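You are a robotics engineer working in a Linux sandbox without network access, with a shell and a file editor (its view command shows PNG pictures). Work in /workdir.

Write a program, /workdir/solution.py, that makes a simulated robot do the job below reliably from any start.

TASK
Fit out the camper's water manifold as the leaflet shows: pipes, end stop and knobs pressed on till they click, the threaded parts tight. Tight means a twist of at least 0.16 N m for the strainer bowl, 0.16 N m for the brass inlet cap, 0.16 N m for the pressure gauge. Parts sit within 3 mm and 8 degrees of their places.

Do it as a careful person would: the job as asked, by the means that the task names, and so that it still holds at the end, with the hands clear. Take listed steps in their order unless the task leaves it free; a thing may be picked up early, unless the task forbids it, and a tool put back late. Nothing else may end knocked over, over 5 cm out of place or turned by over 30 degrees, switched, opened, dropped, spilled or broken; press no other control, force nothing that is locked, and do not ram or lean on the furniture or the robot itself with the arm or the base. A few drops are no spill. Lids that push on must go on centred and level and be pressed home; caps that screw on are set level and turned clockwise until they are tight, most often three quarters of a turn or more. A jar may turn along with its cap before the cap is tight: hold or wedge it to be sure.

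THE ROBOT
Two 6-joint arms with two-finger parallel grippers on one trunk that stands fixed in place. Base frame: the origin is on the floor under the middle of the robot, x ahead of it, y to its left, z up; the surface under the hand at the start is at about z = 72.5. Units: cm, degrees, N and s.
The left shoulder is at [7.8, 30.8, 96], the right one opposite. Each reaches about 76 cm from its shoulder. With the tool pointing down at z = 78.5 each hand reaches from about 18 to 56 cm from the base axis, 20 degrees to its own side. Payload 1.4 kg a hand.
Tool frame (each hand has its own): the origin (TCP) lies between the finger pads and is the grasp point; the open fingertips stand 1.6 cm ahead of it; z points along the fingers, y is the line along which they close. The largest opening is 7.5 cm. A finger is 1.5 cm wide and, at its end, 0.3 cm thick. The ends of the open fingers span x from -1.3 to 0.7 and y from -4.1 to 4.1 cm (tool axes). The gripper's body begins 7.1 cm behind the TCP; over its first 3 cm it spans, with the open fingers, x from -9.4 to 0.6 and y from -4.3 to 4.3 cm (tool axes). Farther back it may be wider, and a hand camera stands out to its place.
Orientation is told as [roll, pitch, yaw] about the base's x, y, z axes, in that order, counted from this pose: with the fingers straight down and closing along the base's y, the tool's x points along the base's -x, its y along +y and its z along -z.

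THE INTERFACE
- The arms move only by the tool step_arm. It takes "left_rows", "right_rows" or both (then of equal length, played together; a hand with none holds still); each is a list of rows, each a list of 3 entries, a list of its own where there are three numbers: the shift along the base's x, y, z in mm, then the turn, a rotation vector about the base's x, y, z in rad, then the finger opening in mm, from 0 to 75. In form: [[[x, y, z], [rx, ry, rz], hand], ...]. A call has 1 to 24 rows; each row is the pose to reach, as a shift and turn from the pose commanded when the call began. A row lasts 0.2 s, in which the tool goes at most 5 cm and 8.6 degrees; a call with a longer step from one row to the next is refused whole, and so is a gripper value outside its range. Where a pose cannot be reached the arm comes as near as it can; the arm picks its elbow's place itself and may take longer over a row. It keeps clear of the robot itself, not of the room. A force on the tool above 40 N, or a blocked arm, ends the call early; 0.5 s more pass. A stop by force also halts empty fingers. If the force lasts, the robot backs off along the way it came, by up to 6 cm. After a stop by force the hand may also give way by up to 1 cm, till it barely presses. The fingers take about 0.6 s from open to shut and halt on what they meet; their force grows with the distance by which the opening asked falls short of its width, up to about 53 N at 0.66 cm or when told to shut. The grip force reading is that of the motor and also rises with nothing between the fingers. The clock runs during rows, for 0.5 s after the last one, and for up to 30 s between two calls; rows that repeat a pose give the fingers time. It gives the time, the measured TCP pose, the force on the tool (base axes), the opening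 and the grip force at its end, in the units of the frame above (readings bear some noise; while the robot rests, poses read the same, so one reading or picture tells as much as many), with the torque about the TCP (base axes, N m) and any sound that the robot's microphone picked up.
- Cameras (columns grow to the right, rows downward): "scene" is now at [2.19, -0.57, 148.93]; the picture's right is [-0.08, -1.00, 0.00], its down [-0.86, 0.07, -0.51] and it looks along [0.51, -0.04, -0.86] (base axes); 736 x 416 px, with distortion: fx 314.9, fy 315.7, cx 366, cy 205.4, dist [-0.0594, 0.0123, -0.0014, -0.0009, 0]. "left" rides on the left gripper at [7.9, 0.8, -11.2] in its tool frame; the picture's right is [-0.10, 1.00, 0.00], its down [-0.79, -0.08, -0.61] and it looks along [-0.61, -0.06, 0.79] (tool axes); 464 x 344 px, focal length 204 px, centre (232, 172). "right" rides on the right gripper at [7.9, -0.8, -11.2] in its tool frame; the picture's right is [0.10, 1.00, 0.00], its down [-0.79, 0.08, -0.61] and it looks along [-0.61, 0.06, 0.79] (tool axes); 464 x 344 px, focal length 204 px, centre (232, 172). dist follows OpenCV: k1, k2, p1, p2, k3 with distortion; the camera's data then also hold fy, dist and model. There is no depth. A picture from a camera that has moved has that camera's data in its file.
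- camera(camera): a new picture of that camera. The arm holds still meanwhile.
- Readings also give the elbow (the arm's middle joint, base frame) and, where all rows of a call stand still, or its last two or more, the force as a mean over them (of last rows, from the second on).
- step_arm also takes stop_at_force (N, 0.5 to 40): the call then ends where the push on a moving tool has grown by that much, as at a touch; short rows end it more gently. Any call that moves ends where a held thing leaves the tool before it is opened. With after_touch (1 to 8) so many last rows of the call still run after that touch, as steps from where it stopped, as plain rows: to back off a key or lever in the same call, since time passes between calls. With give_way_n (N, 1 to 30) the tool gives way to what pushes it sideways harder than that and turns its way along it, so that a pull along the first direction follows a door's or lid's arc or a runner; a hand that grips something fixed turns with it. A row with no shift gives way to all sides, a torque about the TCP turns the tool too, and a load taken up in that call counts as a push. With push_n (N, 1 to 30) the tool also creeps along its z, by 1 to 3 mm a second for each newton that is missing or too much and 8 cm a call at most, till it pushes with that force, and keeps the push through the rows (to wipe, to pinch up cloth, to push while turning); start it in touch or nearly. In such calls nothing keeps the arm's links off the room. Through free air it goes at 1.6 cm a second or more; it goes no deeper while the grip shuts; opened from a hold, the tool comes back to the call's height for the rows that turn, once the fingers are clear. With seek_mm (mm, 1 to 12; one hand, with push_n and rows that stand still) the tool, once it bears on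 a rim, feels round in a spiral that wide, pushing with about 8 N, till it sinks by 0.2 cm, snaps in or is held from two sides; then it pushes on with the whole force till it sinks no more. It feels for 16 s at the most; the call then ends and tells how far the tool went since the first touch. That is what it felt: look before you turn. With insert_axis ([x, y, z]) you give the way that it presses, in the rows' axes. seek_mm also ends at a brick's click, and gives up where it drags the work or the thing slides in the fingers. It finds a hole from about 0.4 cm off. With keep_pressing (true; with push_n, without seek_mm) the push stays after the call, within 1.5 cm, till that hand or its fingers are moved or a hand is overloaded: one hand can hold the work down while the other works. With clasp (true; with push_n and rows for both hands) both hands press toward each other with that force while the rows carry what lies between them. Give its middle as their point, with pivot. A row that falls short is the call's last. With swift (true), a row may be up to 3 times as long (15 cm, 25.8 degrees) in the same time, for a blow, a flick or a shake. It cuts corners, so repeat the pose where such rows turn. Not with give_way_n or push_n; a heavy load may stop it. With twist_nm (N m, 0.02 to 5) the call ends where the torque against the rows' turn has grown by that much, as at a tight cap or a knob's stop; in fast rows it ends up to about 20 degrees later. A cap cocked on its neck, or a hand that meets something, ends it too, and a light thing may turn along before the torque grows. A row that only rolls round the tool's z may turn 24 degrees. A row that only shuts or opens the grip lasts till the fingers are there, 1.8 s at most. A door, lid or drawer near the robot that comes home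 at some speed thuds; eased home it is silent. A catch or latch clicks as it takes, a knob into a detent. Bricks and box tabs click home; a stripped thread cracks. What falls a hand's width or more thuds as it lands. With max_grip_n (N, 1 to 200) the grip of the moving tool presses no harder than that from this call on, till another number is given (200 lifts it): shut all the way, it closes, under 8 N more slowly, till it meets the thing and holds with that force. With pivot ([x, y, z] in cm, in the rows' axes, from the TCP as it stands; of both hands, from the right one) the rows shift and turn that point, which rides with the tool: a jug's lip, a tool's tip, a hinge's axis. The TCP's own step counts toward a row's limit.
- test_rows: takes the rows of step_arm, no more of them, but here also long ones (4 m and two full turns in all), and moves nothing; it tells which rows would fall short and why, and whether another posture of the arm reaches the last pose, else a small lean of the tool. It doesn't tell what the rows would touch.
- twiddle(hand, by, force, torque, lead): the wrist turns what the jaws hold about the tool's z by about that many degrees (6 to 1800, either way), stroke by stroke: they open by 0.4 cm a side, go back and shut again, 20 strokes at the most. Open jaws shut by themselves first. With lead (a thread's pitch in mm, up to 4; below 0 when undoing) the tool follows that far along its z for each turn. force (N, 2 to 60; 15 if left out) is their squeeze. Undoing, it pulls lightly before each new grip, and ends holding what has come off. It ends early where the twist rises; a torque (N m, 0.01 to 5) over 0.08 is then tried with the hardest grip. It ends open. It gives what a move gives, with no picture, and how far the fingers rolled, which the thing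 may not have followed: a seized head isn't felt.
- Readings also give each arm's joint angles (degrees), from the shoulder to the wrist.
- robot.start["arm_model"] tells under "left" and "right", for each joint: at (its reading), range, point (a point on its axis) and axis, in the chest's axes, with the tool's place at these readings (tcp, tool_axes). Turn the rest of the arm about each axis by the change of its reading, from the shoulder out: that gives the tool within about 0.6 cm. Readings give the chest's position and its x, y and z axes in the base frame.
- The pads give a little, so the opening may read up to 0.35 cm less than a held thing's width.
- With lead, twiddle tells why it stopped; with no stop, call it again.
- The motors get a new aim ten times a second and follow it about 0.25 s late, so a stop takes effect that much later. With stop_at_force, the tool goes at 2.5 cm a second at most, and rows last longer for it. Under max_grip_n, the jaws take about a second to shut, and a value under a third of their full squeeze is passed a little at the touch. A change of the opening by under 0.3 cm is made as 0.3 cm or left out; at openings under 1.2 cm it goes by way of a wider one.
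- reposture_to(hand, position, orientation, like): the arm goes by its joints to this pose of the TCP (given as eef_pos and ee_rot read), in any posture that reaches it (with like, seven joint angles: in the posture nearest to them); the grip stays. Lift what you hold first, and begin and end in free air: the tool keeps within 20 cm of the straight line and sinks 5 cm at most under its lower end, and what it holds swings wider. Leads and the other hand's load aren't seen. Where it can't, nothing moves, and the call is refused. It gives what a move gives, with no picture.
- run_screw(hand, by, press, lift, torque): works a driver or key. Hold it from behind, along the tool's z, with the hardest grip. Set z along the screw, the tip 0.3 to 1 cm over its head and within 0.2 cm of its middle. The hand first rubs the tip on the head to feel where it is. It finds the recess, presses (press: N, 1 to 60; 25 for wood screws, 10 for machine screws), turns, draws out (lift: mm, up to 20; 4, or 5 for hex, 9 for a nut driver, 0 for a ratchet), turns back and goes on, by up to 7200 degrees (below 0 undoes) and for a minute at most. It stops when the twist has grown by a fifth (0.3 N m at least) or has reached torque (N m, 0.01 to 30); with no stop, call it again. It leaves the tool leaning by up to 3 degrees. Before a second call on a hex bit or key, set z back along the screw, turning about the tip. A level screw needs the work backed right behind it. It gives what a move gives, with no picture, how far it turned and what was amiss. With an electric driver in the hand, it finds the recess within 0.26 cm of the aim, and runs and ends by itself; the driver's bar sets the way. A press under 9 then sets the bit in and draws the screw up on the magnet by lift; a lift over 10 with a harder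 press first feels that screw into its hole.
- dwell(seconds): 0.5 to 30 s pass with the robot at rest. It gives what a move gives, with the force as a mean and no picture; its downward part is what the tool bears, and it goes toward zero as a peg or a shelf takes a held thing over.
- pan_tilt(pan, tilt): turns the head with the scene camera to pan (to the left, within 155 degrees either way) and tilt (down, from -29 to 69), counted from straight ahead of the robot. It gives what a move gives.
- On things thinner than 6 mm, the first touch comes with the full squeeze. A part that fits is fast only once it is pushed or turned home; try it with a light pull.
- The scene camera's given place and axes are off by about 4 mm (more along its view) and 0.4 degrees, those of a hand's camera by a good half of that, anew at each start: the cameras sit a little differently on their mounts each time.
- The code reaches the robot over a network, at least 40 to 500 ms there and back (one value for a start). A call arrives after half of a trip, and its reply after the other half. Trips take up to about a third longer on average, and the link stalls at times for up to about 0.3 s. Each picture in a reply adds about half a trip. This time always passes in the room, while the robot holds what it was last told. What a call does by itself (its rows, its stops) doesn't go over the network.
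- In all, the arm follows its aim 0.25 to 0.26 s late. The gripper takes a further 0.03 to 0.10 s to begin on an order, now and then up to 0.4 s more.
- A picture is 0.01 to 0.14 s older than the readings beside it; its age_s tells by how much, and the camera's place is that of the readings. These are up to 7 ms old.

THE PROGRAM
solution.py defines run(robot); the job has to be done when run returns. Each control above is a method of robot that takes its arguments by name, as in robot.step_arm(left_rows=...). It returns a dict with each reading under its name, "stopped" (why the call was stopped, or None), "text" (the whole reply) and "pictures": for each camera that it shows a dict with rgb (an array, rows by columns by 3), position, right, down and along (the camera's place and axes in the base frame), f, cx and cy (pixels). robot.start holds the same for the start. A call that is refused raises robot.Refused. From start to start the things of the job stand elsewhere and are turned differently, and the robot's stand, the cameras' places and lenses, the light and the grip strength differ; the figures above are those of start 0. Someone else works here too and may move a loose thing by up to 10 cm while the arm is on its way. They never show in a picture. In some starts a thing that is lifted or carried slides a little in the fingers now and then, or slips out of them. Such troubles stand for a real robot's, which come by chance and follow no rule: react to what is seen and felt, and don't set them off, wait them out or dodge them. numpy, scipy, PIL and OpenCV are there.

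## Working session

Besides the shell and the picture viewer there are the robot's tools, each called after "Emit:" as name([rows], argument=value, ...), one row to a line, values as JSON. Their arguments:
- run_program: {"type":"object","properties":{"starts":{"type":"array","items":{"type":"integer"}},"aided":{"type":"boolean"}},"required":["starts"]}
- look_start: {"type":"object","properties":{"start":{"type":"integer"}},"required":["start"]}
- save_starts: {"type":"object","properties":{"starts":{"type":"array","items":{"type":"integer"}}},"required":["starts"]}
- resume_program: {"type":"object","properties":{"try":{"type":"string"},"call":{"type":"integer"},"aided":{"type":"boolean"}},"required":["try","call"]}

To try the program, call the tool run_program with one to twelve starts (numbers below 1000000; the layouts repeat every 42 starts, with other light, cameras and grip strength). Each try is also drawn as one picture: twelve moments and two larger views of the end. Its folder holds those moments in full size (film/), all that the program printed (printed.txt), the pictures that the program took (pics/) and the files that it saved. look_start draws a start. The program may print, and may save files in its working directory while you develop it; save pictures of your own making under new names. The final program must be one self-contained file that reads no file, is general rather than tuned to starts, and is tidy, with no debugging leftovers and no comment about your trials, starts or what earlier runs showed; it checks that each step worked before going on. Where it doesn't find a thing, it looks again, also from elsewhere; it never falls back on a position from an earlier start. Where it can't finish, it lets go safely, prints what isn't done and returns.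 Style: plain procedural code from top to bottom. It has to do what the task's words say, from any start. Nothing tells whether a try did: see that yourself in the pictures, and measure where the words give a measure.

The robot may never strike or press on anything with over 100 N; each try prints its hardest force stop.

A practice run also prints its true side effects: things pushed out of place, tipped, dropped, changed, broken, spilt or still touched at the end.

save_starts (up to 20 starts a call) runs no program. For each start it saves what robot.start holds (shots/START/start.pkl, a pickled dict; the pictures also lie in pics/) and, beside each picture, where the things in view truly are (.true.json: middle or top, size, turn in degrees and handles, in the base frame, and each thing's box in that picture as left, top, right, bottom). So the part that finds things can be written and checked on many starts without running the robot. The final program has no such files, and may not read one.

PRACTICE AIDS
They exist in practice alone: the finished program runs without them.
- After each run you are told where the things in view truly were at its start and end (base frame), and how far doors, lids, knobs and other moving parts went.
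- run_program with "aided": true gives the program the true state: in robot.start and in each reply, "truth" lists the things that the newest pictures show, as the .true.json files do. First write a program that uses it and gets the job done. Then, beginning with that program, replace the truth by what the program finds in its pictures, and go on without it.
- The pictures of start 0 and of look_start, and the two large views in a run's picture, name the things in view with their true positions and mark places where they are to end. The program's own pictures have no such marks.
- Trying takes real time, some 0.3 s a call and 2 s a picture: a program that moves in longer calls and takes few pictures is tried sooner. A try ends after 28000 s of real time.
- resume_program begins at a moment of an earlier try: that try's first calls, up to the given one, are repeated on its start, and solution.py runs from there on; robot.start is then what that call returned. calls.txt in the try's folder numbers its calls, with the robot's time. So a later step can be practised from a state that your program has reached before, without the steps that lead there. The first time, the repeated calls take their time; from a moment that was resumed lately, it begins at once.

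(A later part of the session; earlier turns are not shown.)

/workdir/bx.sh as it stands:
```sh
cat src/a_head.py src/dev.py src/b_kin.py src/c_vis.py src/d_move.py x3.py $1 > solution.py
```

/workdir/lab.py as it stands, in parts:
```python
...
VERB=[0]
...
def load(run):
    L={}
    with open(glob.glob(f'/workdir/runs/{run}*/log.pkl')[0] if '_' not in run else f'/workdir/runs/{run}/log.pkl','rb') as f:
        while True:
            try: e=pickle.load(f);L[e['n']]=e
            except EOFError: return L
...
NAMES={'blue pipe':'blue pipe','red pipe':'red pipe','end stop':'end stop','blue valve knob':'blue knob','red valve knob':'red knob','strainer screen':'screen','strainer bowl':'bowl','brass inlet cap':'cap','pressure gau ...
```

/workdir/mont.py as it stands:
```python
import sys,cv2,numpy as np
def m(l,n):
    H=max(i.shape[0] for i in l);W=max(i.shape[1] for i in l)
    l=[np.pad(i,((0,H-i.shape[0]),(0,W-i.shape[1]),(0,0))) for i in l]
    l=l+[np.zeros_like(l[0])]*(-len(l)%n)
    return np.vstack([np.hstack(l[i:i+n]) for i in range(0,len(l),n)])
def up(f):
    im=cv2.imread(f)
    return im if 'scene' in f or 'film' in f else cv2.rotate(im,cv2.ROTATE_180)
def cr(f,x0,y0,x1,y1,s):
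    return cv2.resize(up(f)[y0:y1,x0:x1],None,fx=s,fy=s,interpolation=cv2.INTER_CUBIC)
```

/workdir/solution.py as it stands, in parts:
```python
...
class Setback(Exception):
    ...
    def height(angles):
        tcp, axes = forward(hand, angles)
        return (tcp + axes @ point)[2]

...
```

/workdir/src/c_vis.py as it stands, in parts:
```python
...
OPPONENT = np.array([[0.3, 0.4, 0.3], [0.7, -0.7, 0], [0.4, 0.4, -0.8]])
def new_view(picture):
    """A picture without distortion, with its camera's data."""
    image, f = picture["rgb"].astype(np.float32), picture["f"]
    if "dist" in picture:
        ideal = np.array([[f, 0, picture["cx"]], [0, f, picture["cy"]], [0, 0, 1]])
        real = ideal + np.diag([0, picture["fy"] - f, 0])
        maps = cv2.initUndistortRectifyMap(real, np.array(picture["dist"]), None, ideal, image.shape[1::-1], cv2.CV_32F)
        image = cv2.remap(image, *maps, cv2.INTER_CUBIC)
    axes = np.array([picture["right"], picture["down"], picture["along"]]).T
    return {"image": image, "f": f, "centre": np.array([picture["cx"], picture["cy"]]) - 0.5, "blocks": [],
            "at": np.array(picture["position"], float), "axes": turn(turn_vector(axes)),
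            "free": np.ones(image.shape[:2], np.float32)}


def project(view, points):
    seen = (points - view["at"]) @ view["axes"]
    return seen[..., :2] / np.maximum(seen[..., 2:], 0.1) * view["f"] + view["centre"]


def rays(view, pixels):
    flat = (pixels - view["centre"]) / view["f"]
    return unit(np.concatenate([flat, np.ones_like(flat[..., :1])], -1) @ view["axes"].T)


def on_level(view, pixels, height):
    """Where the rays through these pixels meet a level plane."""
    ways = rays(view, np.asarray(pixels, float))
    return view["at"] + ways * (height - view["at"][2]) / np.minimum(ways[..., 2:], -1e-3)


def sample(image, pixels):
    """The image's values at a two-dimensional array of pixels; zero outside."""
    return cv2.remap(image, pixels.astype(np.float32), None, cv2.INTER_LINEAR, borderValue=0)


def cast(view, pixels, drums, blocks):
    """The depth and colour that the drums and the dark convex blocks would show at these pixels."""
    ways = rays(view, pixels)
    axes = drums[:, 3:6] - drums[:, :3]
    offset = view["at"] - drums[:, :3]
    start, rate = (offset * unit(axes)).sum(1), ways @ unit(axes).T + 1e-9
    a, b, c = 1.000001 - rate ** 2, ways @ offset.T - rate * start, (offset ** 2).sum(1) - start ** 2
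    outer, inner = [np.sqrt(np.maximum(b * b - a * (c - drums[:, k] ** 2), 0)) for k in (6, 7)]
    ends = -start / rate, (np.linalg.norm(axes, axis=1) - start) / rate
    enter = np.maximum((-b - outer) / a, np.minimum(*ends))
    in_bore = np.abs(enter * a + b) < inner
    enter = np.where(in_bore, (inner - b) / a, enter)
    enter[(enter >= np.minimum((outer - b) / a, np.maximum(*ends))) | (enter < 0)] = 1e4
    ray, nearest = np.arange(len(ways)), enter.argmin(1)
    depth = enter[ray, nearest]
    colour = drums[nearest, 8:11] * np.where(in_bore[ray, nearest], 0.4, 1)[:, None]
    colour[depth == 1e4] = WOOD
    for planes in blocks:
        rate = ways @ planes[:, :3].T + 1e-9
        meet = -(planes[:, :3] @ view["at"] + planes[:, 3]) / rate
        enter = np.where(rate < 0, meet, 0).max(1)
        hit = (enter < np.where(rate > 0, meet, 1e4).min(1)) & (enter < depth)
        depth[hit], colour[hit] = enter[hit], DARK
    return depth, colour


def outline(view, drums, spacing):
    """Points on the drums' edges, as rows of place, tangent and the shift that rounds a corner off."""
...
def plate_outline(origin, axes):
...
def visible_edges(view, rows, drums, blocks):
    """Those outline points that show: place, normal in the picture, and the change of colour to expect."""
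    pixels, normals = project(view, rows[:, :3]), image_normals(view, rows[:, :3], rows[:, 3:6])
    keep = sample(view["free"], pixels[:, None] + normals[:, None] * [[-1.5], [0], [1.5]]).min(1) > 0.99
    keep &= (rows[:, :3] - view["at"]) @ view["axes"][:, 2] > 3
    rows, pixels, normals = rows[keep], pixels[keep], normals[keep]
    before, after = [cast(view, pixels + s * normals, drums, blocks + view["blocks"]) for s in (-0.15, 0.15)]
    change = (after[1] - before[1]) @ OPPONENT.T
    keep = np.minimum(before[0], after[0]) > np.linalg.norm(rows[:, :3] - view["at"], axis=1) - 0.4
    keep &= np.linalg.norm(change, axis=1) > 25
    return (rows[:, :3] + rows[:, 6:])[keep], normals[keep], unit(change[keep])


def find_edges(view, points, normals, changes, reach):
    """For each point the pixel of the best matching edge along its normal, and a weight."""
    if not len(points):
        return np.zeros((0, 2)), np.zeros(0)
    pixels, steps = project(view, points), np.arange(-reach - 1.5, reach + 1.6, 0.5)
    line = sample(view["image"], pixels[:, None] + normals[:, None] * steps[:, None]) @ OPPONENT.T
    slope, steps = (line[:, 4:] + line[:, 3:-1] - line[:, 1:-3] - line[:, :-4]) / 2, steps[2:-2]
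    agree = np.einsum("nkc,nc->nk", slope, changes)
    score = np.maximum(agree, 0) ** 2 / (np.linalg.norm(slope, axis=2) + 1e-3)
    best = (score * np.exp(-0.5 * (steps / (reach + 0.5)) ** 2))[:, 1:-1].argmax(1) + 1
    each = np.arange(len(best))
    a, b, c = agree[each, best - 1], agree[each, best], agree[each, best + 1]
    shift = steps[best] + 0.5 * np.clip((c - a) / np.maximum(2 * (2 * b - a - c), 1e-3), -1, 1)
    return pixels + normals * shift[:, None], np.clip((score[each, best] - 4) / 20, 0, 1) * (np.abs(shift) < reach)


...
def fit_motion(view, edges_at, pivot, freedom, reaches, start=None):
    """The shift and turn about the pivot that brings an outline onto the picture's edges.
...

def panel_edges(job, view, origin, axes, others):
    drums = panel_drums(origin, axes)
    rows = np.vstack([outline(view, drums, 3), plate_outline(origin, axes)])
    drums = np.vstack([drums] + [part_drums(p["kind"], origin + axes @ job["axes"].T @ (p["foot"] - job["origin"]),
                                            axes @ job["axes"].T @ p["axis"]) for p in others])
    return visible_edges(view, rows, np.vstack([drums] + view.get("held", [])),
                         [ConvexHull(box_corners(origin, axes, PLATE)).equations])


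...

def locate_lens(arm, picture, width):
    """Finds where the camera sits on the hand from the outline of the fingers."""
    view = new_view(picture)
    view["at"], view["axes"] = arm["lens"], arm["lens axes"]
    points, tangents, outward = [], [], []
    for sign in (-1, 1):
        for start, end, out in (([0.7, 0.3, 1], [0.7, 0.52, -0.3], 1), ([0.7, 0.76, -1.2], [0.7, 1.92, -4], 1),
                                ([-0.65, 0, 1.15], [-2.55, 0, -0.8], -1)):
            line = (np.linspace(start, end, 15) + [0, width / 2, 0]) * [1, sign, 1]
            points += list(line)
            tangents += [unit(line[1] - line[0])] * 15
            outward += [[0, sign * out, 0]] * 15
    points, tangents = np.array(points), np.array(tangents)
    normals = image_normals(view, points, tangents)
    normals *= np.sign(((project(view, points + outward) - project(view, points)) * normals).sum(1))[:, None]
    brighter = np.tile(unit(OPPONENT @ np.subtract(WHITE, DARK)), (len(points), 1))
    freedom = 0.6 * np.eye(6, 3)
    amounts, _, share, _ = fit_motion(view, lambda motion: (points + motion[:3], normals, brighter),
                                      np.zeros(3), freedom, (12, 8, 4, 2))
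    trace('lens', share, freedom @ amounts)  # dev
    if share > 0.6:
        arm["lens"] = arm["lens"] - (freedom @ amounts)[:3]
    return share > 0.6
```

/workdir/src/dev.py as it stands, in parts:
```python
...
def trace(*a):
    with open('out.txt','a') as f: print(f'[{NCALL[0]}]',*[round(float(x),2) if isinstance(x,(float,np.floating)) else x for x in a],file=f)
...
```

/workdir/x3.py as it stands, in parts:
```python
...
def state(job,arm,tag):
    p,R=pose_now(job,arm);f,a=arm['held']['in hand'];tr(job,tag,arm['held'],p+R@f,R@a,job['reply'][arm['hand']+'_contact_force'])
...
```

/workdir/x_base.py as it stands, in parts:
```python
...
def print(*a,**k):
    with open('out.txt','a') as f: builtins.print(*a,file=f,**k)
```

```bash
cd /workdir && cp -r src src_old && cat > src/a_head.py <<'EOF'
"""Fits out the camper water manifold in the order of its leaflet.

The head camera finds the panel and the loose parts. The panel's outline in the hand pictures tells where
the hands truly are, and each part's outline tells where it lies or how it sits between the fingers.
A part that no single grip takes to its seat is set down on the table and gripped anew.
Lengths are in cm, angles in radians.
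"""
from collections import namedtuple

import cv2
import numpy as np
from scipy import ndimage
from scipy.spatial import ConvexHull
from scipy.spatial.transform import Rotation

DEG = np.pi / 180
UP = np.array([0.0, 0.0, 1.0])
LEVEL = 1 - UP
TABLE = 72.5
SIDE = {"left": 1, "right": -1}

BLUE, RED, WHITE, BRASS = (45, 90, 190), (190, 40, 35), (175, 172, 162), (160, 110, 20)
GREY, DARK, WOOD, GLASS = (100, 102, 102), (45, 45, 45), (145, 112, 72), (112, 126, 128)
PAPER, STEEL = (225, 220, 200), (125, 110, 90)

# shape: a stack of drums (from, to, radius, bore, colour), counted from the foot, the end that goes on first
# tilts: the degrees from upright at which the part can rest; grip: how far from its foot it is held
# rim, sunk, home: the foot's height where it meets its seat, where it has surely entered, and at the end
Kind = namedtuple("Kind", "shape tilts grip rim sunk home joint")
PIPE = (0, 90), 5.0, 5.42, 4.6, 3.6, "click"
KNOB = (0, 71, 90, 180), 1.7, 5.7, 5.2, 4.8, "click"
KINDS = {
    "blue pipe": Kind([(0, 6.5, 0.76, 0.55, (35, 65, 140))], *PIPE),
    "red pipe": Kind([(0, 6.5, 0.76, 0.55, (150, 30, 25))], *PIPE),
    "end stop": Kind([(0, 2.5, 0.76, 0, GREY), (2.5, 3.78, 1.12, 0, GREY)], (0, 82, 180), 3.15, *PIPE[2:]),
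    "blue knob": Kind([(0, 1.13, 1.03, 0, (20, 40, 90)), (1.13, 2.15, 1.42, 0, BLUE)], *KNOB),
    "red knob": Kind([(0, 1.13, 1.03, 0, (90, 15, 12)), (1.13, 2.15, 1.42, 0, RED)], *KNOB),
    "screen": Kind([(0, 3.53, 1.28, 0.92, (85, 85, 85))], (0, 90), 2.5, 5.6, 4.8, 4.2, "loose"),
    "bowl": Kind([(0, 1.09, 2.43, 0, (25, 25, 25)), (1.09, 4.3, 2.3, 0, GLASS)],
                 (0, 92, 180), 3.0, 5.05, 4.89, 4.2, "thread"),
    "cap": Kind([(0, 1.42, 1.62, 0, (135, 85, 10)), (1.42, 1.47, 1.62, 0, (200, 150, 45))],
                (0, 90, 180), 0.85, 5.3, 5.0, 4.2, "thread"),
    "gauge": Kind([(0, 1.5, 0.6, 0, BRASS), (1.5, 3.42, 2.08, 0, STEEL), (3.42, 3.5, 2.0, 0, (230, 230, 230))],
                  (0, 46, 90, 180), 2.5, 5.8, 5.5, 4.8, "thread"),
}

# The leaflet's steps: each part with its seat's x and y from the middle of the panel.
STEPS = [
    [("end stop", 4.0, -13.5), ("blue pipe", 4.0, 5.5), ("blue pipe", 4.0, 0.8),
     ("red pipe", 4.0, -3.9), ("red pipe", 4.0, -8.6)],
    [("red knob", -3.8, -8.6), ("red knob", -3.8, -3.9), ("blue knob", -3.8, 0.8), ("blue knob", -3.8, 5.5)],
    [("screen", 3.6, 11.8)],
    [("bowl", 3.6, 11.8)],
    [("gauge", -3.8, -14.0), ("cap", -4.2, 11.8)],
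]
PLATE, BOARD, STAND = np.array([[7.65, 16.5, 1.3], [8.5, 5.5, 2.0], [16.5, 45, 86]])
LEAFLET = np.array([[x, y, z] for x, z in ((0, 0), (15, 26.5), (18, 0)) for y in (-17, 17)])

# The arm, and the hand in its tool axes; the finger is the one on the +y side, shut.
JOINT_AXES = np.eye(3)[[2, 1, 1, 1, 0, 2]]
LINKS = np.array([[2, 0, 0], [0, 0, 26.4], [24.5, 0, 6], [0, 0, -7.4], [0, 0, 0], [-4.4, 0, -16.63]])
JOINT_LOW = DEG * np.array([-140, -80, -68, -170, -85, -115])
JOINT_HIGH = DEG * np.array([140, 112, 80, -6, 85, 115])
STICTION = DEG * np.array([0.3, 0.6, -0.65, 0.65, 0.35, 0.3])
STIFFNESS = np.array([80, 80, 80, 10, 10, 10])
TOOL_DOWN = np.diag([-1.0, 1.0, -1.0])
FINGER = np.array([[0.7, 0, 1.6], [0.7, 0.25, 1.6], [-0.2, 0, 1.6], [0.7, 0.6, -0.7], [0.7, 0, -0.7],
                   [-2.45, 0, -0.7], [0.7, 2.75, -6], [0.7, 0, -6], [-4.5, 0, -2.8], [-7.5, 0, -6]])
PADS = np.array([[0, 0, 0.8], [0.12, 0, 1.0], [0.25, 0, 1.2], [0.35, 0, 1.35]])

# The table top as a map with two cells to the cm.
MAP = np.stack(np.meshgrid(np.arange(18, 90, 0.5), np.arange(-75, 75, 0.5), TABLE, indexing="ij"), -1)[:, :, 0]


class Setback(Exception):
    """A step did not work out."""


# ---------------------------------------------------------------- geometry

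def norm(v):
    return np.linalg.norm(v, axis=-1)


def unit(v):
    return v / np.maximum(norm(v), 1e-9)[..., None]


def turn(vector):
    """The matrix of a rotation vector, or of each of many."""
    vector = np.array(vector, float)
    return Rotation.from_rotvec(vector.reshape(-1, 3)).as_matrix().reshape(vector.shape + (3,))


def turn_vector(matrix):
    return Rotation.from_matrix(matrix).as_rotvec()


def angle_between(a, b):
    return np.arccos(np.clip(unit(a) @ unit(b), -1, 1))


def swing(a, b):
    """The shortest turn that takes direction a to direction b."""
    return turn(unit(np.cross(a, b)) * angle_between(a, b))


def drum(start, end, radius, colour, bore=0, edges="tbs"):
    """A cylinder as one row; edges names those to track: top, bottom, sides, inner rim."""
    return [*start, *end, radius, bore, *colour, *[e in edges for e in "tbsi"]]


def post(x, y, low, high, radius, colour, bore=0, edges="tbs"):
    return drum([x, y, low], [x, y, high], radius, colour, bore, edges)


def block(corners, colour):
    """A convex body as its planes and its colour."""
    return np.unique(ConvexHull(corners).equations.round(6), axis=0), colour


def box_corners(origin, axes, size):
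    """The corners of a box that stands on its origin; size is half its length, half its width, its height."""
    return origin + (np.array([[x, y, z] for x in (-1, 1) for y in (-1, 1) for z in (0, 1)]) * size) @ axes.T


def drum_distances(points, drums):
    """The distance of each point from each drum, below zero inside."""
    axes, middles = unit(drums[:, 3:6] - drums[:, :3]), (drums[:, :3] + drums[:, 3:6]) / 2
    along = np.abs(points @ axes.T - (middles * axes).sum(1))
    squares = (points ** 2).sum(1)[:, None] - 2 * points @ middles.T + (middles ** 2).sum(1)
    across = np.sqrt(np.maximum(squares - along ** 2, 0)) - drums[:, 6]
    along -= norm(middles - drums[:, :3])
    return np.where((across > 0) & (along > 0), np.sqrt(across ** 2 + along ** 2), np.maximum(across, along))


# ---------------------------------------------------------------- the things on the table

def part_drums(kind, foot, axis):
    return np.array([drum(foot + low * axis, foot + high * axis, radius, colour, bore,
                          "t" if high - low < 0.1 else "tbsi" if bore else "tbs")
                     for low, high, radius, bore, colour in KINDS[kind].shape], float)


def length_of(kind):
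    return KINDS[kind].shape[-1][1]


def radius_of(kind):
    return max(row[2] for row in KINDS[kind].shape)


def middle_of(part):
    return part["foot"] + part["axis"] * length_of(part["kind"]) / 2


def extent(kind, cosine):
    """How far a part reaches from its foot in a direction with this cosine to its axis."""
    sine = np.sqrt(np.maximum(1 - cosine ** 2, 0))
    return np.max([end * cosine + row[2] * sine for row in KINDS[kind].shape for end in row[:2]], axis=0)


def resting_foot(kind, spot, axis):
    """The foot of a part that rests, with its middle over the spot, on a level top through that spot."""
    return spot - LEVEL * axis * length_of(kind) / 2 + UP * extent(kind, -axis[2])


def resting_axes(tilts, step):
    return [turn(UP * yaw * DEG) @ [np.sin(tilt * DEG), 0, np.cos(tilt * DEG)]
            for tilt in tilts for yaw in range(0, 360 if tilt % 180 else 1, step)]


def seat_place(job, seat, height):
    return job["origin"] + job["axes"] @ [seat[1], seat[2], height]


def panel_drums(origin, axes):
    rows = []
    for y, colour in zip((5.5, 0.8, -3.9, -8.6, -13.5), (BLUE, BLUE, RED, RED, GREY)):
        rows += [post(4, y, 5.02, 5.42, 1.29, colour, 0.8), post(4, y, 1.3, 5.02, 1.31, WHITE, 0.8, "s"),
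                 drum([-3.8, y, 2.5], [4, y, 2.5], 0.91, WHITE, 0, "s")]
        if colour != GREY:
            rows += [post(-3.8, y, 4.48, 4.82, 1.24, colour), post(-3.8, y, 2.4, 4.48, 1.28, WHITE, 0, "s"),
                     post(-3.8, y, 4.82, 5.71, 0.38, BRASS), post(-3.8, y, 1.3, 2.4, 0.9, WHITE, 0, "")]
    rows += [post(-3.8, -14, 4.81, 5.83, 1.18, BRASS, 0.72), post(-3.8, -14, 1.3, 4.81, 1.17, WHITE, 0, ""),
             post(-4.2, 11.8, 4.4, 5.28, 1.22, BRASS), post(-4.2, 11.8, 1.3, 4.4, 1.45, BRASS, 0, ""),
             post(3.6, 11.8, 1.3, 4.2, 2.6, WHITE), post(3.6, 11.8, 4.2, 5.04, 1.96, WHITE, 1.7, "t"),
             post(3.6, 11.8, 4.2, 5.55, 0.9, WHITE, 0, ""),
             drum([-3.8, 7.5, 2.82], [-3.8, -0.8, 2.82], 1.31, WHITE, 0, "s"),
             drum([-3.8, -2.3, 2.82], [-3.8, -15.3, 2.82], 1.31, WHITE, 0, "s"),
             drum([-4.2, 11.8, 2.5], [3.6, 11.8, 2.5], 0.9, WHITE, 0, ""),
             drum([-3.8, 7, 2.5], [3.6, 11.8, 2.5], 0.9, WHITE, 0, "")]
    drums = np.array(rows, float)
    drums[:, :6] = (drums[:, :6].reshape(-1, 3) @ axes.T + origin).reshape(-1, 6)
    return drums


def surroundings(job, without=None):
    """The drums and the blocks of all known things at rest."""
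    drums = [part_drums(part["kind"], part["foot"], part["axis"])
             for part in job["parts"] if part is not without and part["state"] != "held"]
    blocks = [block(box_corners(job["origin"], job["axes"], PLATE), DARK)]
    if "board" in job:
        blocks.append(block(box_corners(*job["board"], BOARD), WOOD))
    if "leaflet" in job:
        blocks.append(block(job["leaflet"], PAPER))
    return np.vstack([panel_drums(job["origin"], job["axes"])] + drums), blocks


def with_panel_moved(job, motion):
    """A copy of the job in which the panel and the parts on it are shifted and turned."""
    origin, spin = job["origin"] + motion[:3], turn(motion[3:])
    parts = [dict(part, foot=origin + spin @ (part["foot"] - job["origin"]), axis=spin @ part["axis"])
             if part["state"] == "seated" else part for part in job["parts"]]
    return dict(job, origin=origin, axes=spin @ job["axes"], parts=parts)


def move_panel(job, motion):
    moved = with_panel_moved(job, motion)
    job["origin"], job["axes"] = moved["origin"], moved["axes"]
    for part, other in zip(job["parts"], moved["parts"]):
        part.update(other)


EOF
cat > src/b_kin.py <<'EOF'
# ---------------------------------------------------------------- the arms' kinematics and their errors

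def shoulder(hand):
    return np.array([6.0, 30.0 * SIDE[hand], 96.0])


def bearing(hand, point):
    return np.arctan2(point[1] - shoulder(hand)[1], point[0] - shoulder(hand)[0])


def tool_axes(yaw, tilt):
    """The tool leaning forward by tilt in the direction yaw."""
    return turn(np.multiply.outer(yaw, UP)) @ turn([0, -tilt, 0]) @ TOOL_DOWN


def links(hand, q):
    """The places of the links' ends from the shoulder to the TCP, and the tool's axes."""
    turns, axes, points = turn(q[..., None] * JOINT_AXES), np.eye(3), [shoulder(hand)]
    for k, link in enumerate(LINKS):
        axes = axes @ turns[..., k, :, :]
        points.append(points[-1] + axes @ link)
    return np.array(points[1:]), axes @ TOOL_DOWN


def forward(hand, q):
    points, axes = links(hand, q)
    return points[-1], axes


def inverse(hand, tcp, axes):
    """The joint angles for tool poses; beyond the arm's reach they are those of the stretched arm."""
    x, y, z = np.moveaxis(tcp - axes @ TOOL_DOWN @ LINKS[5] - shoulder(hand), -1, 0)
    yaw = np.arctan2(y, x)
    m = np.moveaxis(turn(np.multiply.outer(-yaw, UP)) @ axes @ TOOL_DOWN, (-2, -1), (0, 1))
    pitch = np.arctan2(m[0, 2], m[2, 2])
    offset, upper, fore, wrist = norm(LINKS[:4])
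    out, up = np.hypot(x, y) - offset + wrist * np.sin(pitch), z + wrist * np.cos(pitch)
    bend = np.arccos(np.clip((out ** 2 + up ** 2 - upper ** 2 - fore ** 2) / (2 * upper * fore), -1, 1))
    lean = np.arctan2(out, up) - np.arctan2(fore * np.sin(bend), upper + fore * np.cos(bend))
    elbow = bend - np.arctan2(LINKS[2, 0], LINKS[2, 2])
    return np.stack([yaw, lean, elbow, pitch - lean - elbow, np.arcsin(np.clip(-m[1, 2], -1, 1)),
                     np.arctan2(m[1, 0], m[1, 1])], -1)


def read_pose(reply, hand):
    angles = Rotation.from_euler("xyz", reply[hand + "_ee_rot"], degrees=True)
    return np.array(reply[hand + "_eef_pos"]), angles.as_matrix() @ TOOL_DOWN


def new_arm(start, hand):
    """An arm's state. Its errors are: joint offsets (6), sag (3), shift of the base (3), turn of the camera (3)."""
    tcp, axes = read_pose(start, hand)
    picture = start["pictures"][hand]
    lens_axes = axes.T @ np.array([picture["right"], picture["down"], picture["along"]]).T
    spread = np.r_[DEG * np.array([1, 1.5, 2, 3, 3, 4]), [0.15 * DEG] * 3, 0.9, 0.9, 0.4, [0.25 * DEG] * 3]
    return {"hand": hand, "aim": (tcp, axes), "aim known": False, "opening": 7.5, "held": None, "parked": False,
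            "lens": axes.T @ (picture["position"] - tcp), "lens axes": turn(turn_vector(lens_axes)),
            "errors": np.r_[np.zeros(6), DEG * np.array([0.33, 0.28, 0.5]), np.zeros(6)],
            "doubt": np.diag(spread ** 2), "play": np.zeros(15)}


def joint_errors(hand, q, errors):
    """By how much the true joint angles exceed the motors' readings q: their offsets and the sag under load."""
    points = links(hand, q)[0]
    out = np.moveaxis(points[..., 0] * np.cos(q[..., 0]) + points[..., 1] * np.sin(q[..., 0]), 0, -1)
    weights = np.triu([[0, 0.103, 0.054, 0.108, 0, 0.02]] * 3)
    torques = out @ weights.T - out[..., :3] * weights.sum(1) + 0.13
    return errors[:6] + (errors[6:9] * torques) @ np.eye(3, 6, 1)


def true_pose(arm, q, errors=None):
    """Where the tool truly is when the motors read q."""
    errors = arm["errors"] + arm["play"] if errors is None else errors
    tcp, axes = forward(arm["hand"], q + joint_errors(arm["hand"], q, errors))
    return tcp + errors[9:12], axes @ turn(errors[12:])


def joints_for(arm, tcp, axes):
    """The motor readings at which the tool truly has this pose, or comes as near as it can."""
    errors = arm["errors"] + arm["play"]
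    q = real = inverse(arm["hand"], tcp - errors[9:12], axes @ turn(-errors[12:]))
    for _ in range(2):
        q = real - joint_errors(arm["hand"], q, errors)
    return np.clip(q, JOINT_LOW, JOINT_HIGH)


def joints_now(job, arm):
    return inverse(arm["hand"], *read_pose(job["reply"], arm["hand"]))


def pose_now(job, arm):
    return true_pose(arm, joints_now(job, arm))


def leaning(hand, q, point, force):
    """The joint angles to ask for so that the soft joints, held at q, push down at this point of the tool."""
    tcp, axes = forward(hand, q + 1e-4 * np.eye(7, 6))
    heights = (tcp + axes @ point)[:, 2]
    return q - force * 100 * (heights[:6] - heights[6]) / STIFFNESS


EOF
python - <<'EOF'
import pickle,numpy as np
s=pickle.load(open('/workdir/shots/0/start.pkl','rb'))
for j in s['arm_model']['left']['joints'] if 'joints' in s['arm_model']['left'] else [s['arm_model']['left']]: print(j)
exec(open('/workdir/src/a_head.py').read());exec(open('/workdir/src/b_kin.py').read())
q=inverse('left',*read_pose(s,'left'));print(q/DEG,forward('left',q)[0])
a=new_arm(s,'left');a['errors']+=.03
Q=q+np.random.randn(5,6)*.1
print(abs(joints_for(a,*true_pose(a,Q))-Q).max())
EOF
```

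```text
{'at': [-23.15, 5.76, 0.0, 98.94, 75.34, 90.65, -22.95], 'range': [[-148.0, 173.0], [-88.0, 118.0], [0.0, 0.0], [2.0, 175.0], [-88.0, 88.0], [2.0, 178.0], [-118.0, 118.0]], 'point': [[6.0, 30.0, -4.09], [7.84, 30.78, 0.0], [7.84, 30.78, 0.0], [10.28, 31.83, 26.27], [33.47, 41.74, 25.85], [37.09, 43.29, 18.45], [33.44, 41.78, 14.92]], 'axis': [[0.0, 0.0, -1.0], [-0.3931, 0.9195, 0.0], [0.0, 0.0, 0.0], [-0.3931, 0.9195, 0.0], [-0.3931, 0.9195, 0.0], [0.9195, 0.3931, -0.0008], [0.0052, -0.0101, 0.9999]], 'slides': [False, False, False, False, False, False, False], 'tcp': [28.97, 41.89, 1.85], 'tool_axes': [[-1.0, -0.0034, 0.0051], [-0.0034, 0.9999, 0.0101], [-0.0052, 0.0101, -0.9999]]}
[ 23.12752274   5.76716317   8.92623123 -14.65084397   0.66946714
 -22.92884496] [28.98 41.89 97.85]
0.010391140412987193
```

```bash
cd /workdir && python - <<'EOF'
s=open('src/c_vis.py').read()
i=s.index('def panel_edges');j=s.index('def locate_lens')
head,lens=s[:i],s[j:]
head=head.replace('''"free": np.ones(image.shape[:2], np.float32)}''','''"free": np.ones(image.shape[:2], np.float32), "load": np.zeros((0, 15))}''')
head=head.replace('''the drums and the dark convex blocks would''','''the drums and blocks would''')
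head=head.replace('for planes in blocks:','for planes, paint in blocks:').replace('enter[hit], DARK','enter[hit], paint')
head=head.replace('np.linalg.norm(axes, axis=1)','norm(axes)').replace('np.linalg.norm(rows[:, :3] - view["at"], axis=1)','norm(rows[:, :3] - view["at"])').replace('np.linalg.norm(change, axis=1)','norm(change)').replace('np.linalg.norm(slope, axis=2)','norm(slope)').replace('np.linalg.norm(','norm(')
mid='''def panel_edges(job, view):
    drums, blocks = surroundings(job)
    rows = np.vstack([outline(view, panel_drums(job["origin"], job["axes"]), 3),
                      plate_outline(job["origin"], job["axes"])])
    return visible_edges(view, rows, np.vstack([drums, view["load"]]), blocks)


def fit_panel(job, view, freedom, reaches, start=None):
    return fit_motion(view, lambda motion: panel_edges(with_panel_moved(job, motion), view),
                      job["origin"], freedom, reaches, start)


def fit_part(job, view, part, foot, axis, freedom, reaches):
    """Refines a part's pose from this guess. Returns foot, axis, and the share of its outline that matches.

    The part's seeming size says little about its distance, so an extra shift along the view is fitted and dropped.
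    """
    others, blocks = surroundings(job, part)
    pivot = foot + axis * KINDS[part["kind"]].grip

    def pose_at(motion):
        return pivot + motion[:3] + turn(motion[3:]) @ (foot - pivot), turn(motion[3:]) @ axis

    def edges_at(motion):
        drums = part_drums(part["kind"], *pose_at(motion))
        return visible_edges(view, outline(view, drums, 1), np.vstack([drums, others]), blocks)

    along = np.r_[0.03 * (pivot - view["at"]), 0, 0, 0]
    amounts, _, share, count = fit_motion(view, edges_at, pivot, np.c_[freedom, along], reaches)
    return *pose_at(freedom @ amounts[:-1]), share * min(count / 25, 1)


def hand_view(arm, picture, tcp, axes, width):
    """A hand's picture as seen from this tool pose, with the hand's own body and load as things in the way."""
    view = new_view(picture)
    view["at"], view["axes"] = tcp + axes @ arm["lens"], axes @ arm["lens axes"]
    pieces = [tcp + ((piece + [0, width / 2, 0]) * [1, sign, 1]) @ axes.T
              for sign in (-1, 1) for piece in (FINGER[:6], FINGER[3:])]
    pieces.append(box_corners(tcp + axes @ [-4.3, 0, -10], axes, [5, 7, 4.3]))
    view["blocks"] = [block(points, DARK) for points in pieces]
    covered = np.zeros(view["free"].shape, np.uint8)
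    for points in pieces:
        cv2.fillConvexPoly(covered, cv2.convexHull(np.round(project(view, points)).astype(np.int32)), 1)
    view["free"] -= cv2.morphologyEx(covered, cv2.MORPH_GRADIENT, np.ones((3, 3)))
    if arm["held"]:
        foot, axis = arm["held"]["in hand"]
        view["load"] = part_drums(arm["held"]["kind"], tcp + axes @ foot, axes @ axis)
    return view


def panel_motions(job, arm, q):
    """How the panel seems to move in the hand's picture for a change of each of the arm's errors."""
    tcp, axes = true_pose(arm, q)
    columns = []
    for change in 1e-4 * np.eye(15):
        other, other_axes = true_pose(arm, q, arm["errors"] + change)
        spin = axes @ other_axes.T
        columns.append(1e4 * np.r_[tcp + spin @ (job["origin"] - other) - job["origin"], turn_vector(spin)])
    return np.array(columns).T


def ring_marks(view, origin, axes, blur):
    """For the panel's blue and red rings: where the picture has their colour, and their places."""
    drums = panel_drums(origin, axes)
    red, green, blue = np.moveaxis(view["image"] / (view["image"].sum(2, keepdims=True) + 30), 2, 0)
    return [(np.sqrt(cv2.GaussianBlur(mask.astype(np.float32), None, blur)),
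             drums[(drums[:, 8:11] == colour).all(1), 3:6])
            for colour, mask in ((BLUE, blue - red > 0.15), (RED, red - 1.6 * green > 0.12))]


def rough_panel_motion(job, view):
    """The turn of the camera that lays the panel's coloured rings onto those in the picture, as a panel's motion."""
    marks, angles = ring_marks(view, job["origin"], job["axes"], 4), DEG * np.arange(-12, 12.1, 0.6)
    nods = turn([view["axes"] @ [a, b, 0] for a in angles for b in angles])
    spins = np.vstack([nods @ turn(view["axes"][:, 2] * roll) for roll in DEG * np.arange(-14, 15, 2)])
    score = sum(sample(image, project(view, view["at"] + (rings - view["at"]) @ spins.transpose(0, 2, 1))).sum(1)
                for image, rings in marks)
    best = spins[score.argmax()]
    return np.r_[(best - np.eye(3)) @ (job["origin"] - view["at"]), turn_vector(best)]


def locate_hand(job, arm, picture, roughly=False):
    """Learns the arm's errors and the panel's drift from where the panel shows in the hand's picture."""
    q, arm["play"] = joints_now(job, arm), np.zeros(15)
    play = np.eye(15, 6) * DEG * np.array([0.14, 0.07, 0.07, 0.12, 0.14, 0.12])
    causes = np.c_[np.linalg.cholesky(arm["doubt"]), play]
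    drift = job["drift"] * np.diag([1, 1, 0, 0, 0, 0.06])
    view = hand_view(arm, picture, *true_pose(arm, q), job["reply"][arm["hand"] + "_width"])
    freedom = np.c_[panel_motions(job, arm, q) @ causes, drift]
    start = np.linalg.lstsq(freedom, rough_panel_motion(job, view), rcond=None)[0] if roughly else None
    amounts, information, share, count = fit_panel(job, view, freedom, (6, 4, 3) if roughly else (5, 3, 2), start)
    trace('locate', arm['hand'], share, count, 'drift', drift @ amounts[21:] * [10, 10, 0, 0, 0, 57]) if share < .6 or job['drift'] > .03 else 0  # dev
    if share < 0.45 or count < 60:
        return False
    arm["errors"] = arm["errors"] + causes[:, :15] @ amounts[:15]
    arm["play"] = play @ amounts[15:21]
    move_panel(job, drift @ amounts[21:])
    if not roughly:
        spread = np.linalg.inv(0.3 * information + np.eye(len(amounts)))[:15, :15]
        arm["doubt"] = causes[:, :15] @ spread @ causes[:, :15].T + 0.01 * play @ play.T
        job["drift"] = 0.01
    return True


'''
open('src/c_vis.py','w').write(head+mid+lens)
EOF
cat > src/d_find.py <<'EOF'
# ---------------------------------------------------------------- finding things by their colours and shapes

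def likeness(image, colour, shading=0.6):
    """How much each pixel is like a colour, from 0 to 1; shading is the slack in its logarithmic brightness."""
    tones, own = [np.log(np.maximum(values, 0) + 15.0) @ OPPONENT.T for values in (image, colour)]
    slack = np.r_[shading, [0.08, 0.14] + 0.35 * np.abs(own[1:]) * (tuple(colour) != WOOD)]
    return np.exp(-0.5 * (((tones - own) / slack) ** 2).sum(-1)).astype(np.float32)


def on_map(layer, places):
    """The values of one of the table's maps at a two-dimensional array of places."""
    return sample(layer.astype(np.float32), 2 * (places - MAP[0, 0])[..., 1::-1])


def bare(job, view, pixels, without=None):
    """Which of these pixels should show wood, as far as is known."""
    drums, blocks = surroundings(job, without)
    colour = cast(view, pixels.reshape(-1, 2), np.vstack([drums, view["load"]]), blocks + view["blocks"])[1]
    inside = (np.abs(pixels - view["centre"]) < view["centre"] - 2).all(-1)
    return (colour == WOOD).all(1).reshape(inside.shape) & inside & (
        on_map(job["table"], on_level(view, pixels, TABLE)) > 0.5)


def balance(view, pixels):
    """Scales the picture's colours so that these pixels, most of them wood, have the colour of wood."""
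    colours = sample(view["image"], pixels.reshape(-1, 1, 2))[:, 0] if len(pixels) else np.zeros((0, 3))
    colours = colours[colours[:, 0] > 1.25 * colours[:, 2]]
    if len(colours) > 20:
        view["image"] *= WOOD / np.median(colours, axis=0)


def best_placing(view, marks, xs, ys, yaws):
    """The place and turn on the table at which marks, each a picture and points, gather most, and their mean."""
    places = np.array([[x, y, TABLE] for x in xs for y in ys])
    scores = np.array([sum(sample(image, project(view, places[:, None] + points @ turn(UP * yaw).T)).mean(1)
                           for image, points in marks) for yaw in yaws]) / len(marks)
    which, where = np.unravel_index(scores.argmax(), scores.shape)
    return places[where], turn(UP * yaws[which]), scores.max()


def find_panel(job, view):
    """Finds the panel in a picture from the head, and corrects the camera's height and lean by it."""
    origin, axes, _ = best_placing(view, ring_marks(view, np.zeros(3), np.eye(3), 2), np.arange(30, 80, 0.7),
                                   np.arange(-40, 40, 0.7), DEG * np.arange(-40, 41, 4))
    freedom = np.diag([2, 2, 0.5, 0.4 * DEG, 0.4 * DEG, 5 * DEG])
    rough = with_panel_moved(job, np.r_[origin - job["origin"], turn_vector(axes @ job["axes"].T)])
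    amounts, _, share, _ = fit_panel(rough, view, freedom, (3, 2, 2, 1.5))
    motion = freedom @ amounts
    trace('panel', share, origin + motion[:3], (turn_vector(axes) + motion[3:]) / DEG)  # dev
    if share < 0.45:
        return False
    origin, axes = origin + LEVEL * motion[:3], turn(UP * motion[3:]) @ axes
    lean = turn(-LEVEL * motion[3:])
    view["at"], view["axes"] = origin + lean @ (view["at"] - origin - UP * motion[:3]), lean @ view["axes"]
    change = np.r_[origin - job["origin"], turn_vector(axes @ job["axes"].T)]
    if norm(change * [1, 1, 0, 0, 0, PLATE[1]]) > 0.5:
        move_panel(job, change)
        job["drift"] = 0.3
    return True


def find_table(view):
    """The map of the table top."""
    wood = sample(likeness(view["image"], WOOD), project(view, MAP)) > 0.4
    labels = ndimage.label(ndimage.binary_opening(wood, iterations=2))[0]
    cells = np.argwhere(labels == 1 + np.bincount(labels.ravel())[1:].argmax())[:, ::-1].astype(np.int32)
    return cv2.fillConvexPoly(np.zeros(wood.shape, np.uint8), cv2.convexHull(cells), 1)


def find_leaflet(job, view):
    """The corners of the leaflet, whose white sheet begins along a line behind the panel."""
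    paper, wood = [cv2.GaussianBlur(likeness(view["image"], colour), None, 0.8) for colour in (PAPER, WOOD)]
    line = np.linspace(LEAFLET[0], LEAFLET[1], 16)
    sides = np.vstack(np.linspace(LEAFLET[:2], LEAFLET[2:4], 12)[1:4])
    inward = np.vstack([np.tile([0.5, 0, 0], (16, 1)), sides * [0, -0.04, 0]])
    marks = [(paper, np.vstack([line, sides]) + inward), (wood, np.vstack([line, sides]) - inward)]
    origin, axes, score = best_placing(view, marks, job["origin"][0] + np.arange(10, 36, 0.5),
                                       job["origin"][1] + np.arange(-20, 20, 0.7), DEG * np.arange(-24, 25, 1.5))
    trace('leaflet', score, origin - job['origin'], turn_vector(axes)[2] / DEG)  # dev
    return origin + LEAFLET @ axes.T


def floor_under(job, spot):
    """The height of the level top under a spot: the parts board's or the table's."""
    on_board = "board" in job and (np.abs((spot - job["board"][0]) @ job["board"][1]) < BOARD)[:2].all()
    return TABLE + BOARD[2] * on_board


def ways_to_rest(job, kind, view, pixel):
    """Each way in which a part may rest with its middle on this pixel's ray: foot, axis and the top it is on."""
    floor = floor_under(job, on_level(view, pixel, TABLE + BOARD[2] + 1))
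    for axis in resting_axes(KINDS[kind].tilts, 20):
        level, depth = floor, 0
        if kind.endswith("pipe") and axis[2] > 0.9:
            level, depth = TABLE + BOARD[2], 1.4
        rise = extent(kind, -axis[2]) + axis[2] * length_of(kind) / 2
        middle = on_level(view, pixel, level - depth + rise)
        if not depth or "board" not in job or floor_under(job, middle) > TABLE:
            yield middle - axis * length_of(kind) / 2, axis, level


def match_parts(job, view, pixel, kinds, without=None):
    """Slides drawings of resting parts over the picture round a pixel. Returns each kind's best, with its score."""
    way = rays(view, pixel)
    distance = norm(on_level(view, pixel, TABLE + 1.5) - view["at"])
    close = dict(view, axes=swing(view["axes"][:, 2], way) @ view["axes"], f=5 * distance, centre=np.zeros(2))
    grid = np.moveaxis(np.mgrid[-32:33, -32:33][::-1], 0, -1).astype(float)
    pixels = project(view, view["at"] + 30 * rays(close, grid))
    image = cv2.GaussianBlur(sample(view["image"], pixels), None, 0.6)
    clear = ndimage.binary_erosion(bare(job, view, pixels, without), border_value=1).astype(np.float32)
    wood = likeness(image, WOOD)
    odd = clear * np.clip(1 - 2.5 * wood, 0, 1)
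    found = []
    for kind in kinds:
        paints = {row[4] for row in KINDS[kind].shape}
        fits = {paint: likeness(image, paint) for paint in paints}
        fits = {paint: clear * like / (like + wood + 0.04) for paint, like in fits.items()}
        best = {"kind": kind, "score": 0, "state": "loose"}
        for foot, axis, level in ways_to_rest(job, kind, view, pixel) if sum(fits.values()).sum() > 30 else ():
            depth, colour = cast(close, grid[11:-11, 11:-11].reshape(-1, 2), part_drums(kind, foot, axis),
                                 [(np.array([[0, 0, 1, -level]]), WOOD)])
            masks = {paint: np.float32(norm(unit(colour) - unit(paint)) < 1e-6).reshape(43, 43) for paint in paints}
            shape = sum(masks.values())
            hits = sum(cv2.matchTemplate(fits[paint], masks[paint], cv2.TM_CCORR) for paint in paints)
            area = cv2.matchTemplate(0.2 + 0.8 * clear, shape, cv2.TM_CCORR)
            spill = cv2.matchTemplate(odd, cv2.dilate(shape, np.ones((7, 7))) - shape, cv2.TM_CCORR)
            _, score, _, shift = cv2.minMaxLoc(hits / (area + spill))
            if score > best["score"]:
                half = axis * length_of(kind) / 2
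                best.update(score=score, axis=axis, foot=on_level(close, np.subtract(shift, 11), (foot + half)[2]) - half)
        found.append(best)
    return found


def odd_cells(job, view):
    """The map's cells where something unknown hides the wood."""
    pixels = project(view, MAP)
    wood = likeness(cv2.GaussianBlur(view["image"], None, 0.7), WOOD)
    return (sample(wood, pixels) < 0.25) & ndimage.binary_erosion(bare(job, view, pixels))


def missing_kinds(job):
    kinds = [seat[0] for step in STEPS for seat in step]
    for part in job["parts"]:
        kinds.remove(part["kind"])
    return kinds


def find_parts(job, view):
    """Adds those of the missing parts that show in the picture, the best matches first."""
    nearby = np.abs(MAP[..., 1] - job["origin"][1]) < 53
    heap = cv2.GaussianBlur(np.float32(odd_cells(job, view) & nearby), None, 1.5)
    found = []
    while heap.max() > 0.35 and len(found) < 500:
        spot = MAP[np.unravel_index(heap.argmax(), heap.shape)]
        heap[norm(MAP - spot) < 2.8] = 0
        found += match_parts(job, view, project(view, spot), set(missing_kinds(job)))
    FOUND[:] = found  # dev
    taken = []
    for part in sorted(found, key=lambda part: -part["score"]):
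        if part["score"] > 0.4 and part["kind"] in missing_kinds(job):
            way = middle_of(part) - view["at"]
            if all(angle_between(way, other) * norm(way) > size for other, size in taken):
                taken.append((way, radius_of(part["kind"]) + 1))
                job["parts"].append(part)


def find_board(job):
    """The parts board's origin and axes from the four pipes in it, or None if they don't stand as its holes do."""
    blue, red = [np.array([part["foot"] for part in job["parts"] if part["kind"] == kind and part["axis"][2] > 0.9])
                 for kind in ("blue pipe", "red pipe")]
    if len(blue) + len(red) < 4:
        return None
    across = blue.mean(0) - red.mean(0)
    if abs(norm(across) - 6.6) > 1 or abs(norm(blue[0] - blue[1]) - norm(red[0] - red[1])) > 1.2:
        return None
    axes = turn(UP * np.arctan(-across[0] / across[1]))
    return LEVEL * (blue.mean(0) + red.mean(0)) / 2 + axes @ [2.7, 0, TABLE], axes


EOF
git mv 2>/dev/null; mv src/d_move.py src/e_move.py; echo 'FOUND=[]' >> src/dev.py
cat >> lab.py <<'EOF'
def layout(s):
    seen={}
    for f in glob.glob(f'/workdir/shots/{s}/pics/*.true.json'):
        for t in json.load(open(f))['things']: seen[(t['name'],tuple(np.round(t['centre'])))]=t
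    for f in glob.glob(f'/workdir/runs/014_start{s}/log.pkl'):
        for e in load(f'014_start{s}').values():
            for t in e['truth']: seen[(t['name'],tuple(np.round(t['centre'])))]=t
    return list(seen.values())
def first_survey(pic):
    job=dict(origin=TABLE*UP,axes=np.eye(3),parts=[]);v=new_view(pic)
    balance(v,project(v,MAP[36:100:4,70:230:4]).reshape(-1,2))
    if not find_panel(job,v): return None,v
    job['table']=find_table(v);job['leaflet']=find_leaflet(job,v);find_parts(job,v);b=find_board(job)
    if b: job['board']=b
    return job,v
EOF
cat > t7.py <<'EOF'
from lab import *
VERB[0]=1;ims=[];E=[];J={}
for s in (3,37,24,4,18,11,33,36,8,14):
    L=load(f'014_start{s}');e=[e for e in L.values() if e['cam']=='scene'][int(sys.argv[1])];T=layout(s);t0=time.time()
    job,v=first_survey(e['pic']);J[s]=job,v;out=[];D=[]
    for p in job['parts']:
        t=min([t for t in T if NAMES.get(t['name'])==p['kind']],key=lambda t:norm(middle_of(p)-t['centre']));d=middle_of(p)-t['centre'];D.append(d)
        rival=max([f['score'] for f in FOUND if f['score']>0 and f['kind']!=p['kind'] and norm(middle_of(f)-middle_of(p))<2.5]+[0])
        tl=np.arccos(p['axis'][2])/DEG
        out.append(f"{p['kind'].split()[-1][:3]} {p['score']*100:.0f}/{rival*100:.0f}"+(f" TILT {tl:.0f}/{t['tilt']}" if abs(tl-t['tilt'])>10 else '')+(' WRONG' if norm(d)>3 else ''))
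    D=np.array(D);print(s,f'{time.time()-t0:.1f}s',missing_kinds(job),'board' in job,np.median(D,0)[:2],'dev',np.abs(D-np.median(D,0)).max(0)[:2],*out)
pickle.dump(J,open('tmp/J.pkl','wb'))
EOF
python t7.py 0
```

```text
panel 0.8789808917197452 [48.72  2.27 72.8 ] [-0.06 -0.07 -0.27]
leaflet 0.6644827 [20.  -8.1  0. ] 0.0
3 15.1s ['blue pipe'] False [-0.65 -0.67] dev [49.32 53.04] pip 83/1 pip 80/1 gau 76/69 WRONG kno 75/51 kno 75/52 scr 70/75 WRONG cap 67/37 kno 65/41 kno 64/43 sto 57/57 WRONG bow 49/61 TILT 92/0 WRONG pip 42/55
panel 0.835016835016835 [54.21 -6.25 72.76] [0.05 0.04 0.25]
leaflet 0.6004597 [12.5 -9.5  0. ] -7.499999999999999
37 15.4s ['blue pipe', 'bowl'] False [-0.01  0.8 ] dev [22.7  49.18] pip 83/3 pip 80/1 kno 77/55 kno 77/57 TILT 71/0 cap 76/35 gau 75/71 TILT 46/92 WRONG kno 62/45 kno 60/46 TILT 90/0 sto 58/54 WRONG scr 48/66 TILT 90/0 WRONG pip 41/53
panel 0.8609271523178808 [54.13 -1.53 72.88] [-0.09 -0.04  0.32]
leaflet 0.6082533 [20.   6.6  0. ] 3.0000000000000004
24 13.0s ['blue pipe', 'bowl'] False [-0.21  0.45] dev [25.94 24.87] pip 83/0 pip 81/0 kno 79/52 TILT 71/0 kno 77/49 gau 76/69 TILT 46/0 WRONG cap 73/33 kno 64/43 kno 63/44 sto 57/51 WRONG scr 47/58 TILT 90/0 WRONG pip 45/22
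panel 0.85 [54.43  2.89 72.9 ] [-0.11 -0.07  0.49]
leaflet 0.5905205 [23.5 -8.8  0. ] -3.0000000000000004
4 9.6s ['blue pipe', 'bowl'] False [ 0.18 -0.22] dev [19.71 22.49] pip 84/0 pip 81/0 kno 78/49 kno 77/59 TILT 71/0 gau 75/71 TILT 46/0 WRONG cap 74/37 kno 65/42 kno 65/41 TILT 90/0 sto 57/54 WRONG scr 50/75 TILT 90/0 WRONG pip 49/51
panel 0.870253164556962 [54.06 12.96 72.29] [-0.03  0.09  0.14]
leaflet 0.62448835 [ 15.  -12.3   0. ] -6.000000000000002
18 14.0s [] True [-0.17 -0.02] dev [32.52 13.62] cap 88/56 kno 81/43 TILT 71/0 kno 79/42 TILT 71/0 bow 79/72 pip 77/0 pip 77/0 kno 69/37 gau 68/34 TILT 90/0 kno 67/30 TILT 71/0 pip 62/21 sto 59/67 pip 58/22 scr 45/56 TILT 90/0 WRONG
panel 0.8440677966101695 [54.36  8.22 72.61] [ 0.03  0.02 -0.35]
leaflet 0.60245883 [ 16.5 -11.6   0. ] 1.5
11 14.3s ['blue pipe'] False [0.24 0.38] dev [43.13 20.78] pip 81/2 pip 81/2 cap 79/42 kno 77/58 TILT 71/0 kno 75/53 bow 74/72 gau 70/54 TILT 90/0 kno 64/43 kno 62/44 sto 59/55 TILT 0/81 WRONG scr 49/58 TILT 90/0 WRONG pip 41/54
panel 0.8299319727891157 [54.03 -1.69 71.87] [ 0.1   0.02 -0.15]
leaflet 0.6019195 [18.  -0.4  0. ] 1.5
33 14.2s [] True [-0.14  0.45] dev [28.27 56.06] cap 85/66 pip 81/0 kno 79/44 TILT 71/0 pip 76/0 kno 76/44 TILT 71/0 bow 76/73 kno 67/39 TILT 71/0 gau 66/48 TILT 90/0 WRONG kno 65/41 sto 56/63 pip 54/44 pip 52/20 scr 47/57 TILT 90/0 WRONG
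panel 0.9 [50.41  3.31 73.68] [ 0.05 -0.3  -0.31]
leaflet 0.64790434 [17.5  3.8  0. ] 7.499999999999999
36 15.7s ['bowl'] True [1.05 0.37] dev [45.49 70.66] cap 85/65 pip 80/0 pip 79/0 kno 79/47 TILT 71/0 kno 76/47 TILT 71/0 gau 76/73 TILT 46/0 WRONG kno 68/37 TILT 90/0 kno 66/41 sto 64/67 TILT 0/81 pip 56/0 pip 56/45 scr 48/57 TILT 90/0 WRONG
panel 0.8695652173913043 [54.17 -1.93 72.69] [ 0.1   0.   -0.32]
leaflet 0.5980893 [21.5 -1.8  0. ] -4.500000000000001
8 9.7s ['bowl'] True [-0.15  0.2 ] dev [28.99 67.17] pip 86/0 cap 85/51 pip 81/0 kno 79/54 TILT 71/0 kno 77/49 TILT 71/0 gau 74/73 TILT 46/0 WRONG kno 65/41 kno 63/43 scr 57/63 TILT 90/0 WRONG sto 55/64 pip 44/20 pip 43/0
panel 0.8813559322033898 [53.97  7.98 73.14] [ 0.07 -0.16 -0.23]
leaflet 0.6259352 [19.  -6.7  0. ] 6.000000000000002
14 14.3s [] True [-0.34  0.08] dev [16.81 18.64] cap 87/55 pip 80/0 kno 79/45 pip 79/0 bow 75/74 kno 74/49 gau 66/47 TILT 46/0 kno 66/39 kno 64/41 sto 62/60 pip 58/0 pip 52/22 scr 48/64 WRONG
```

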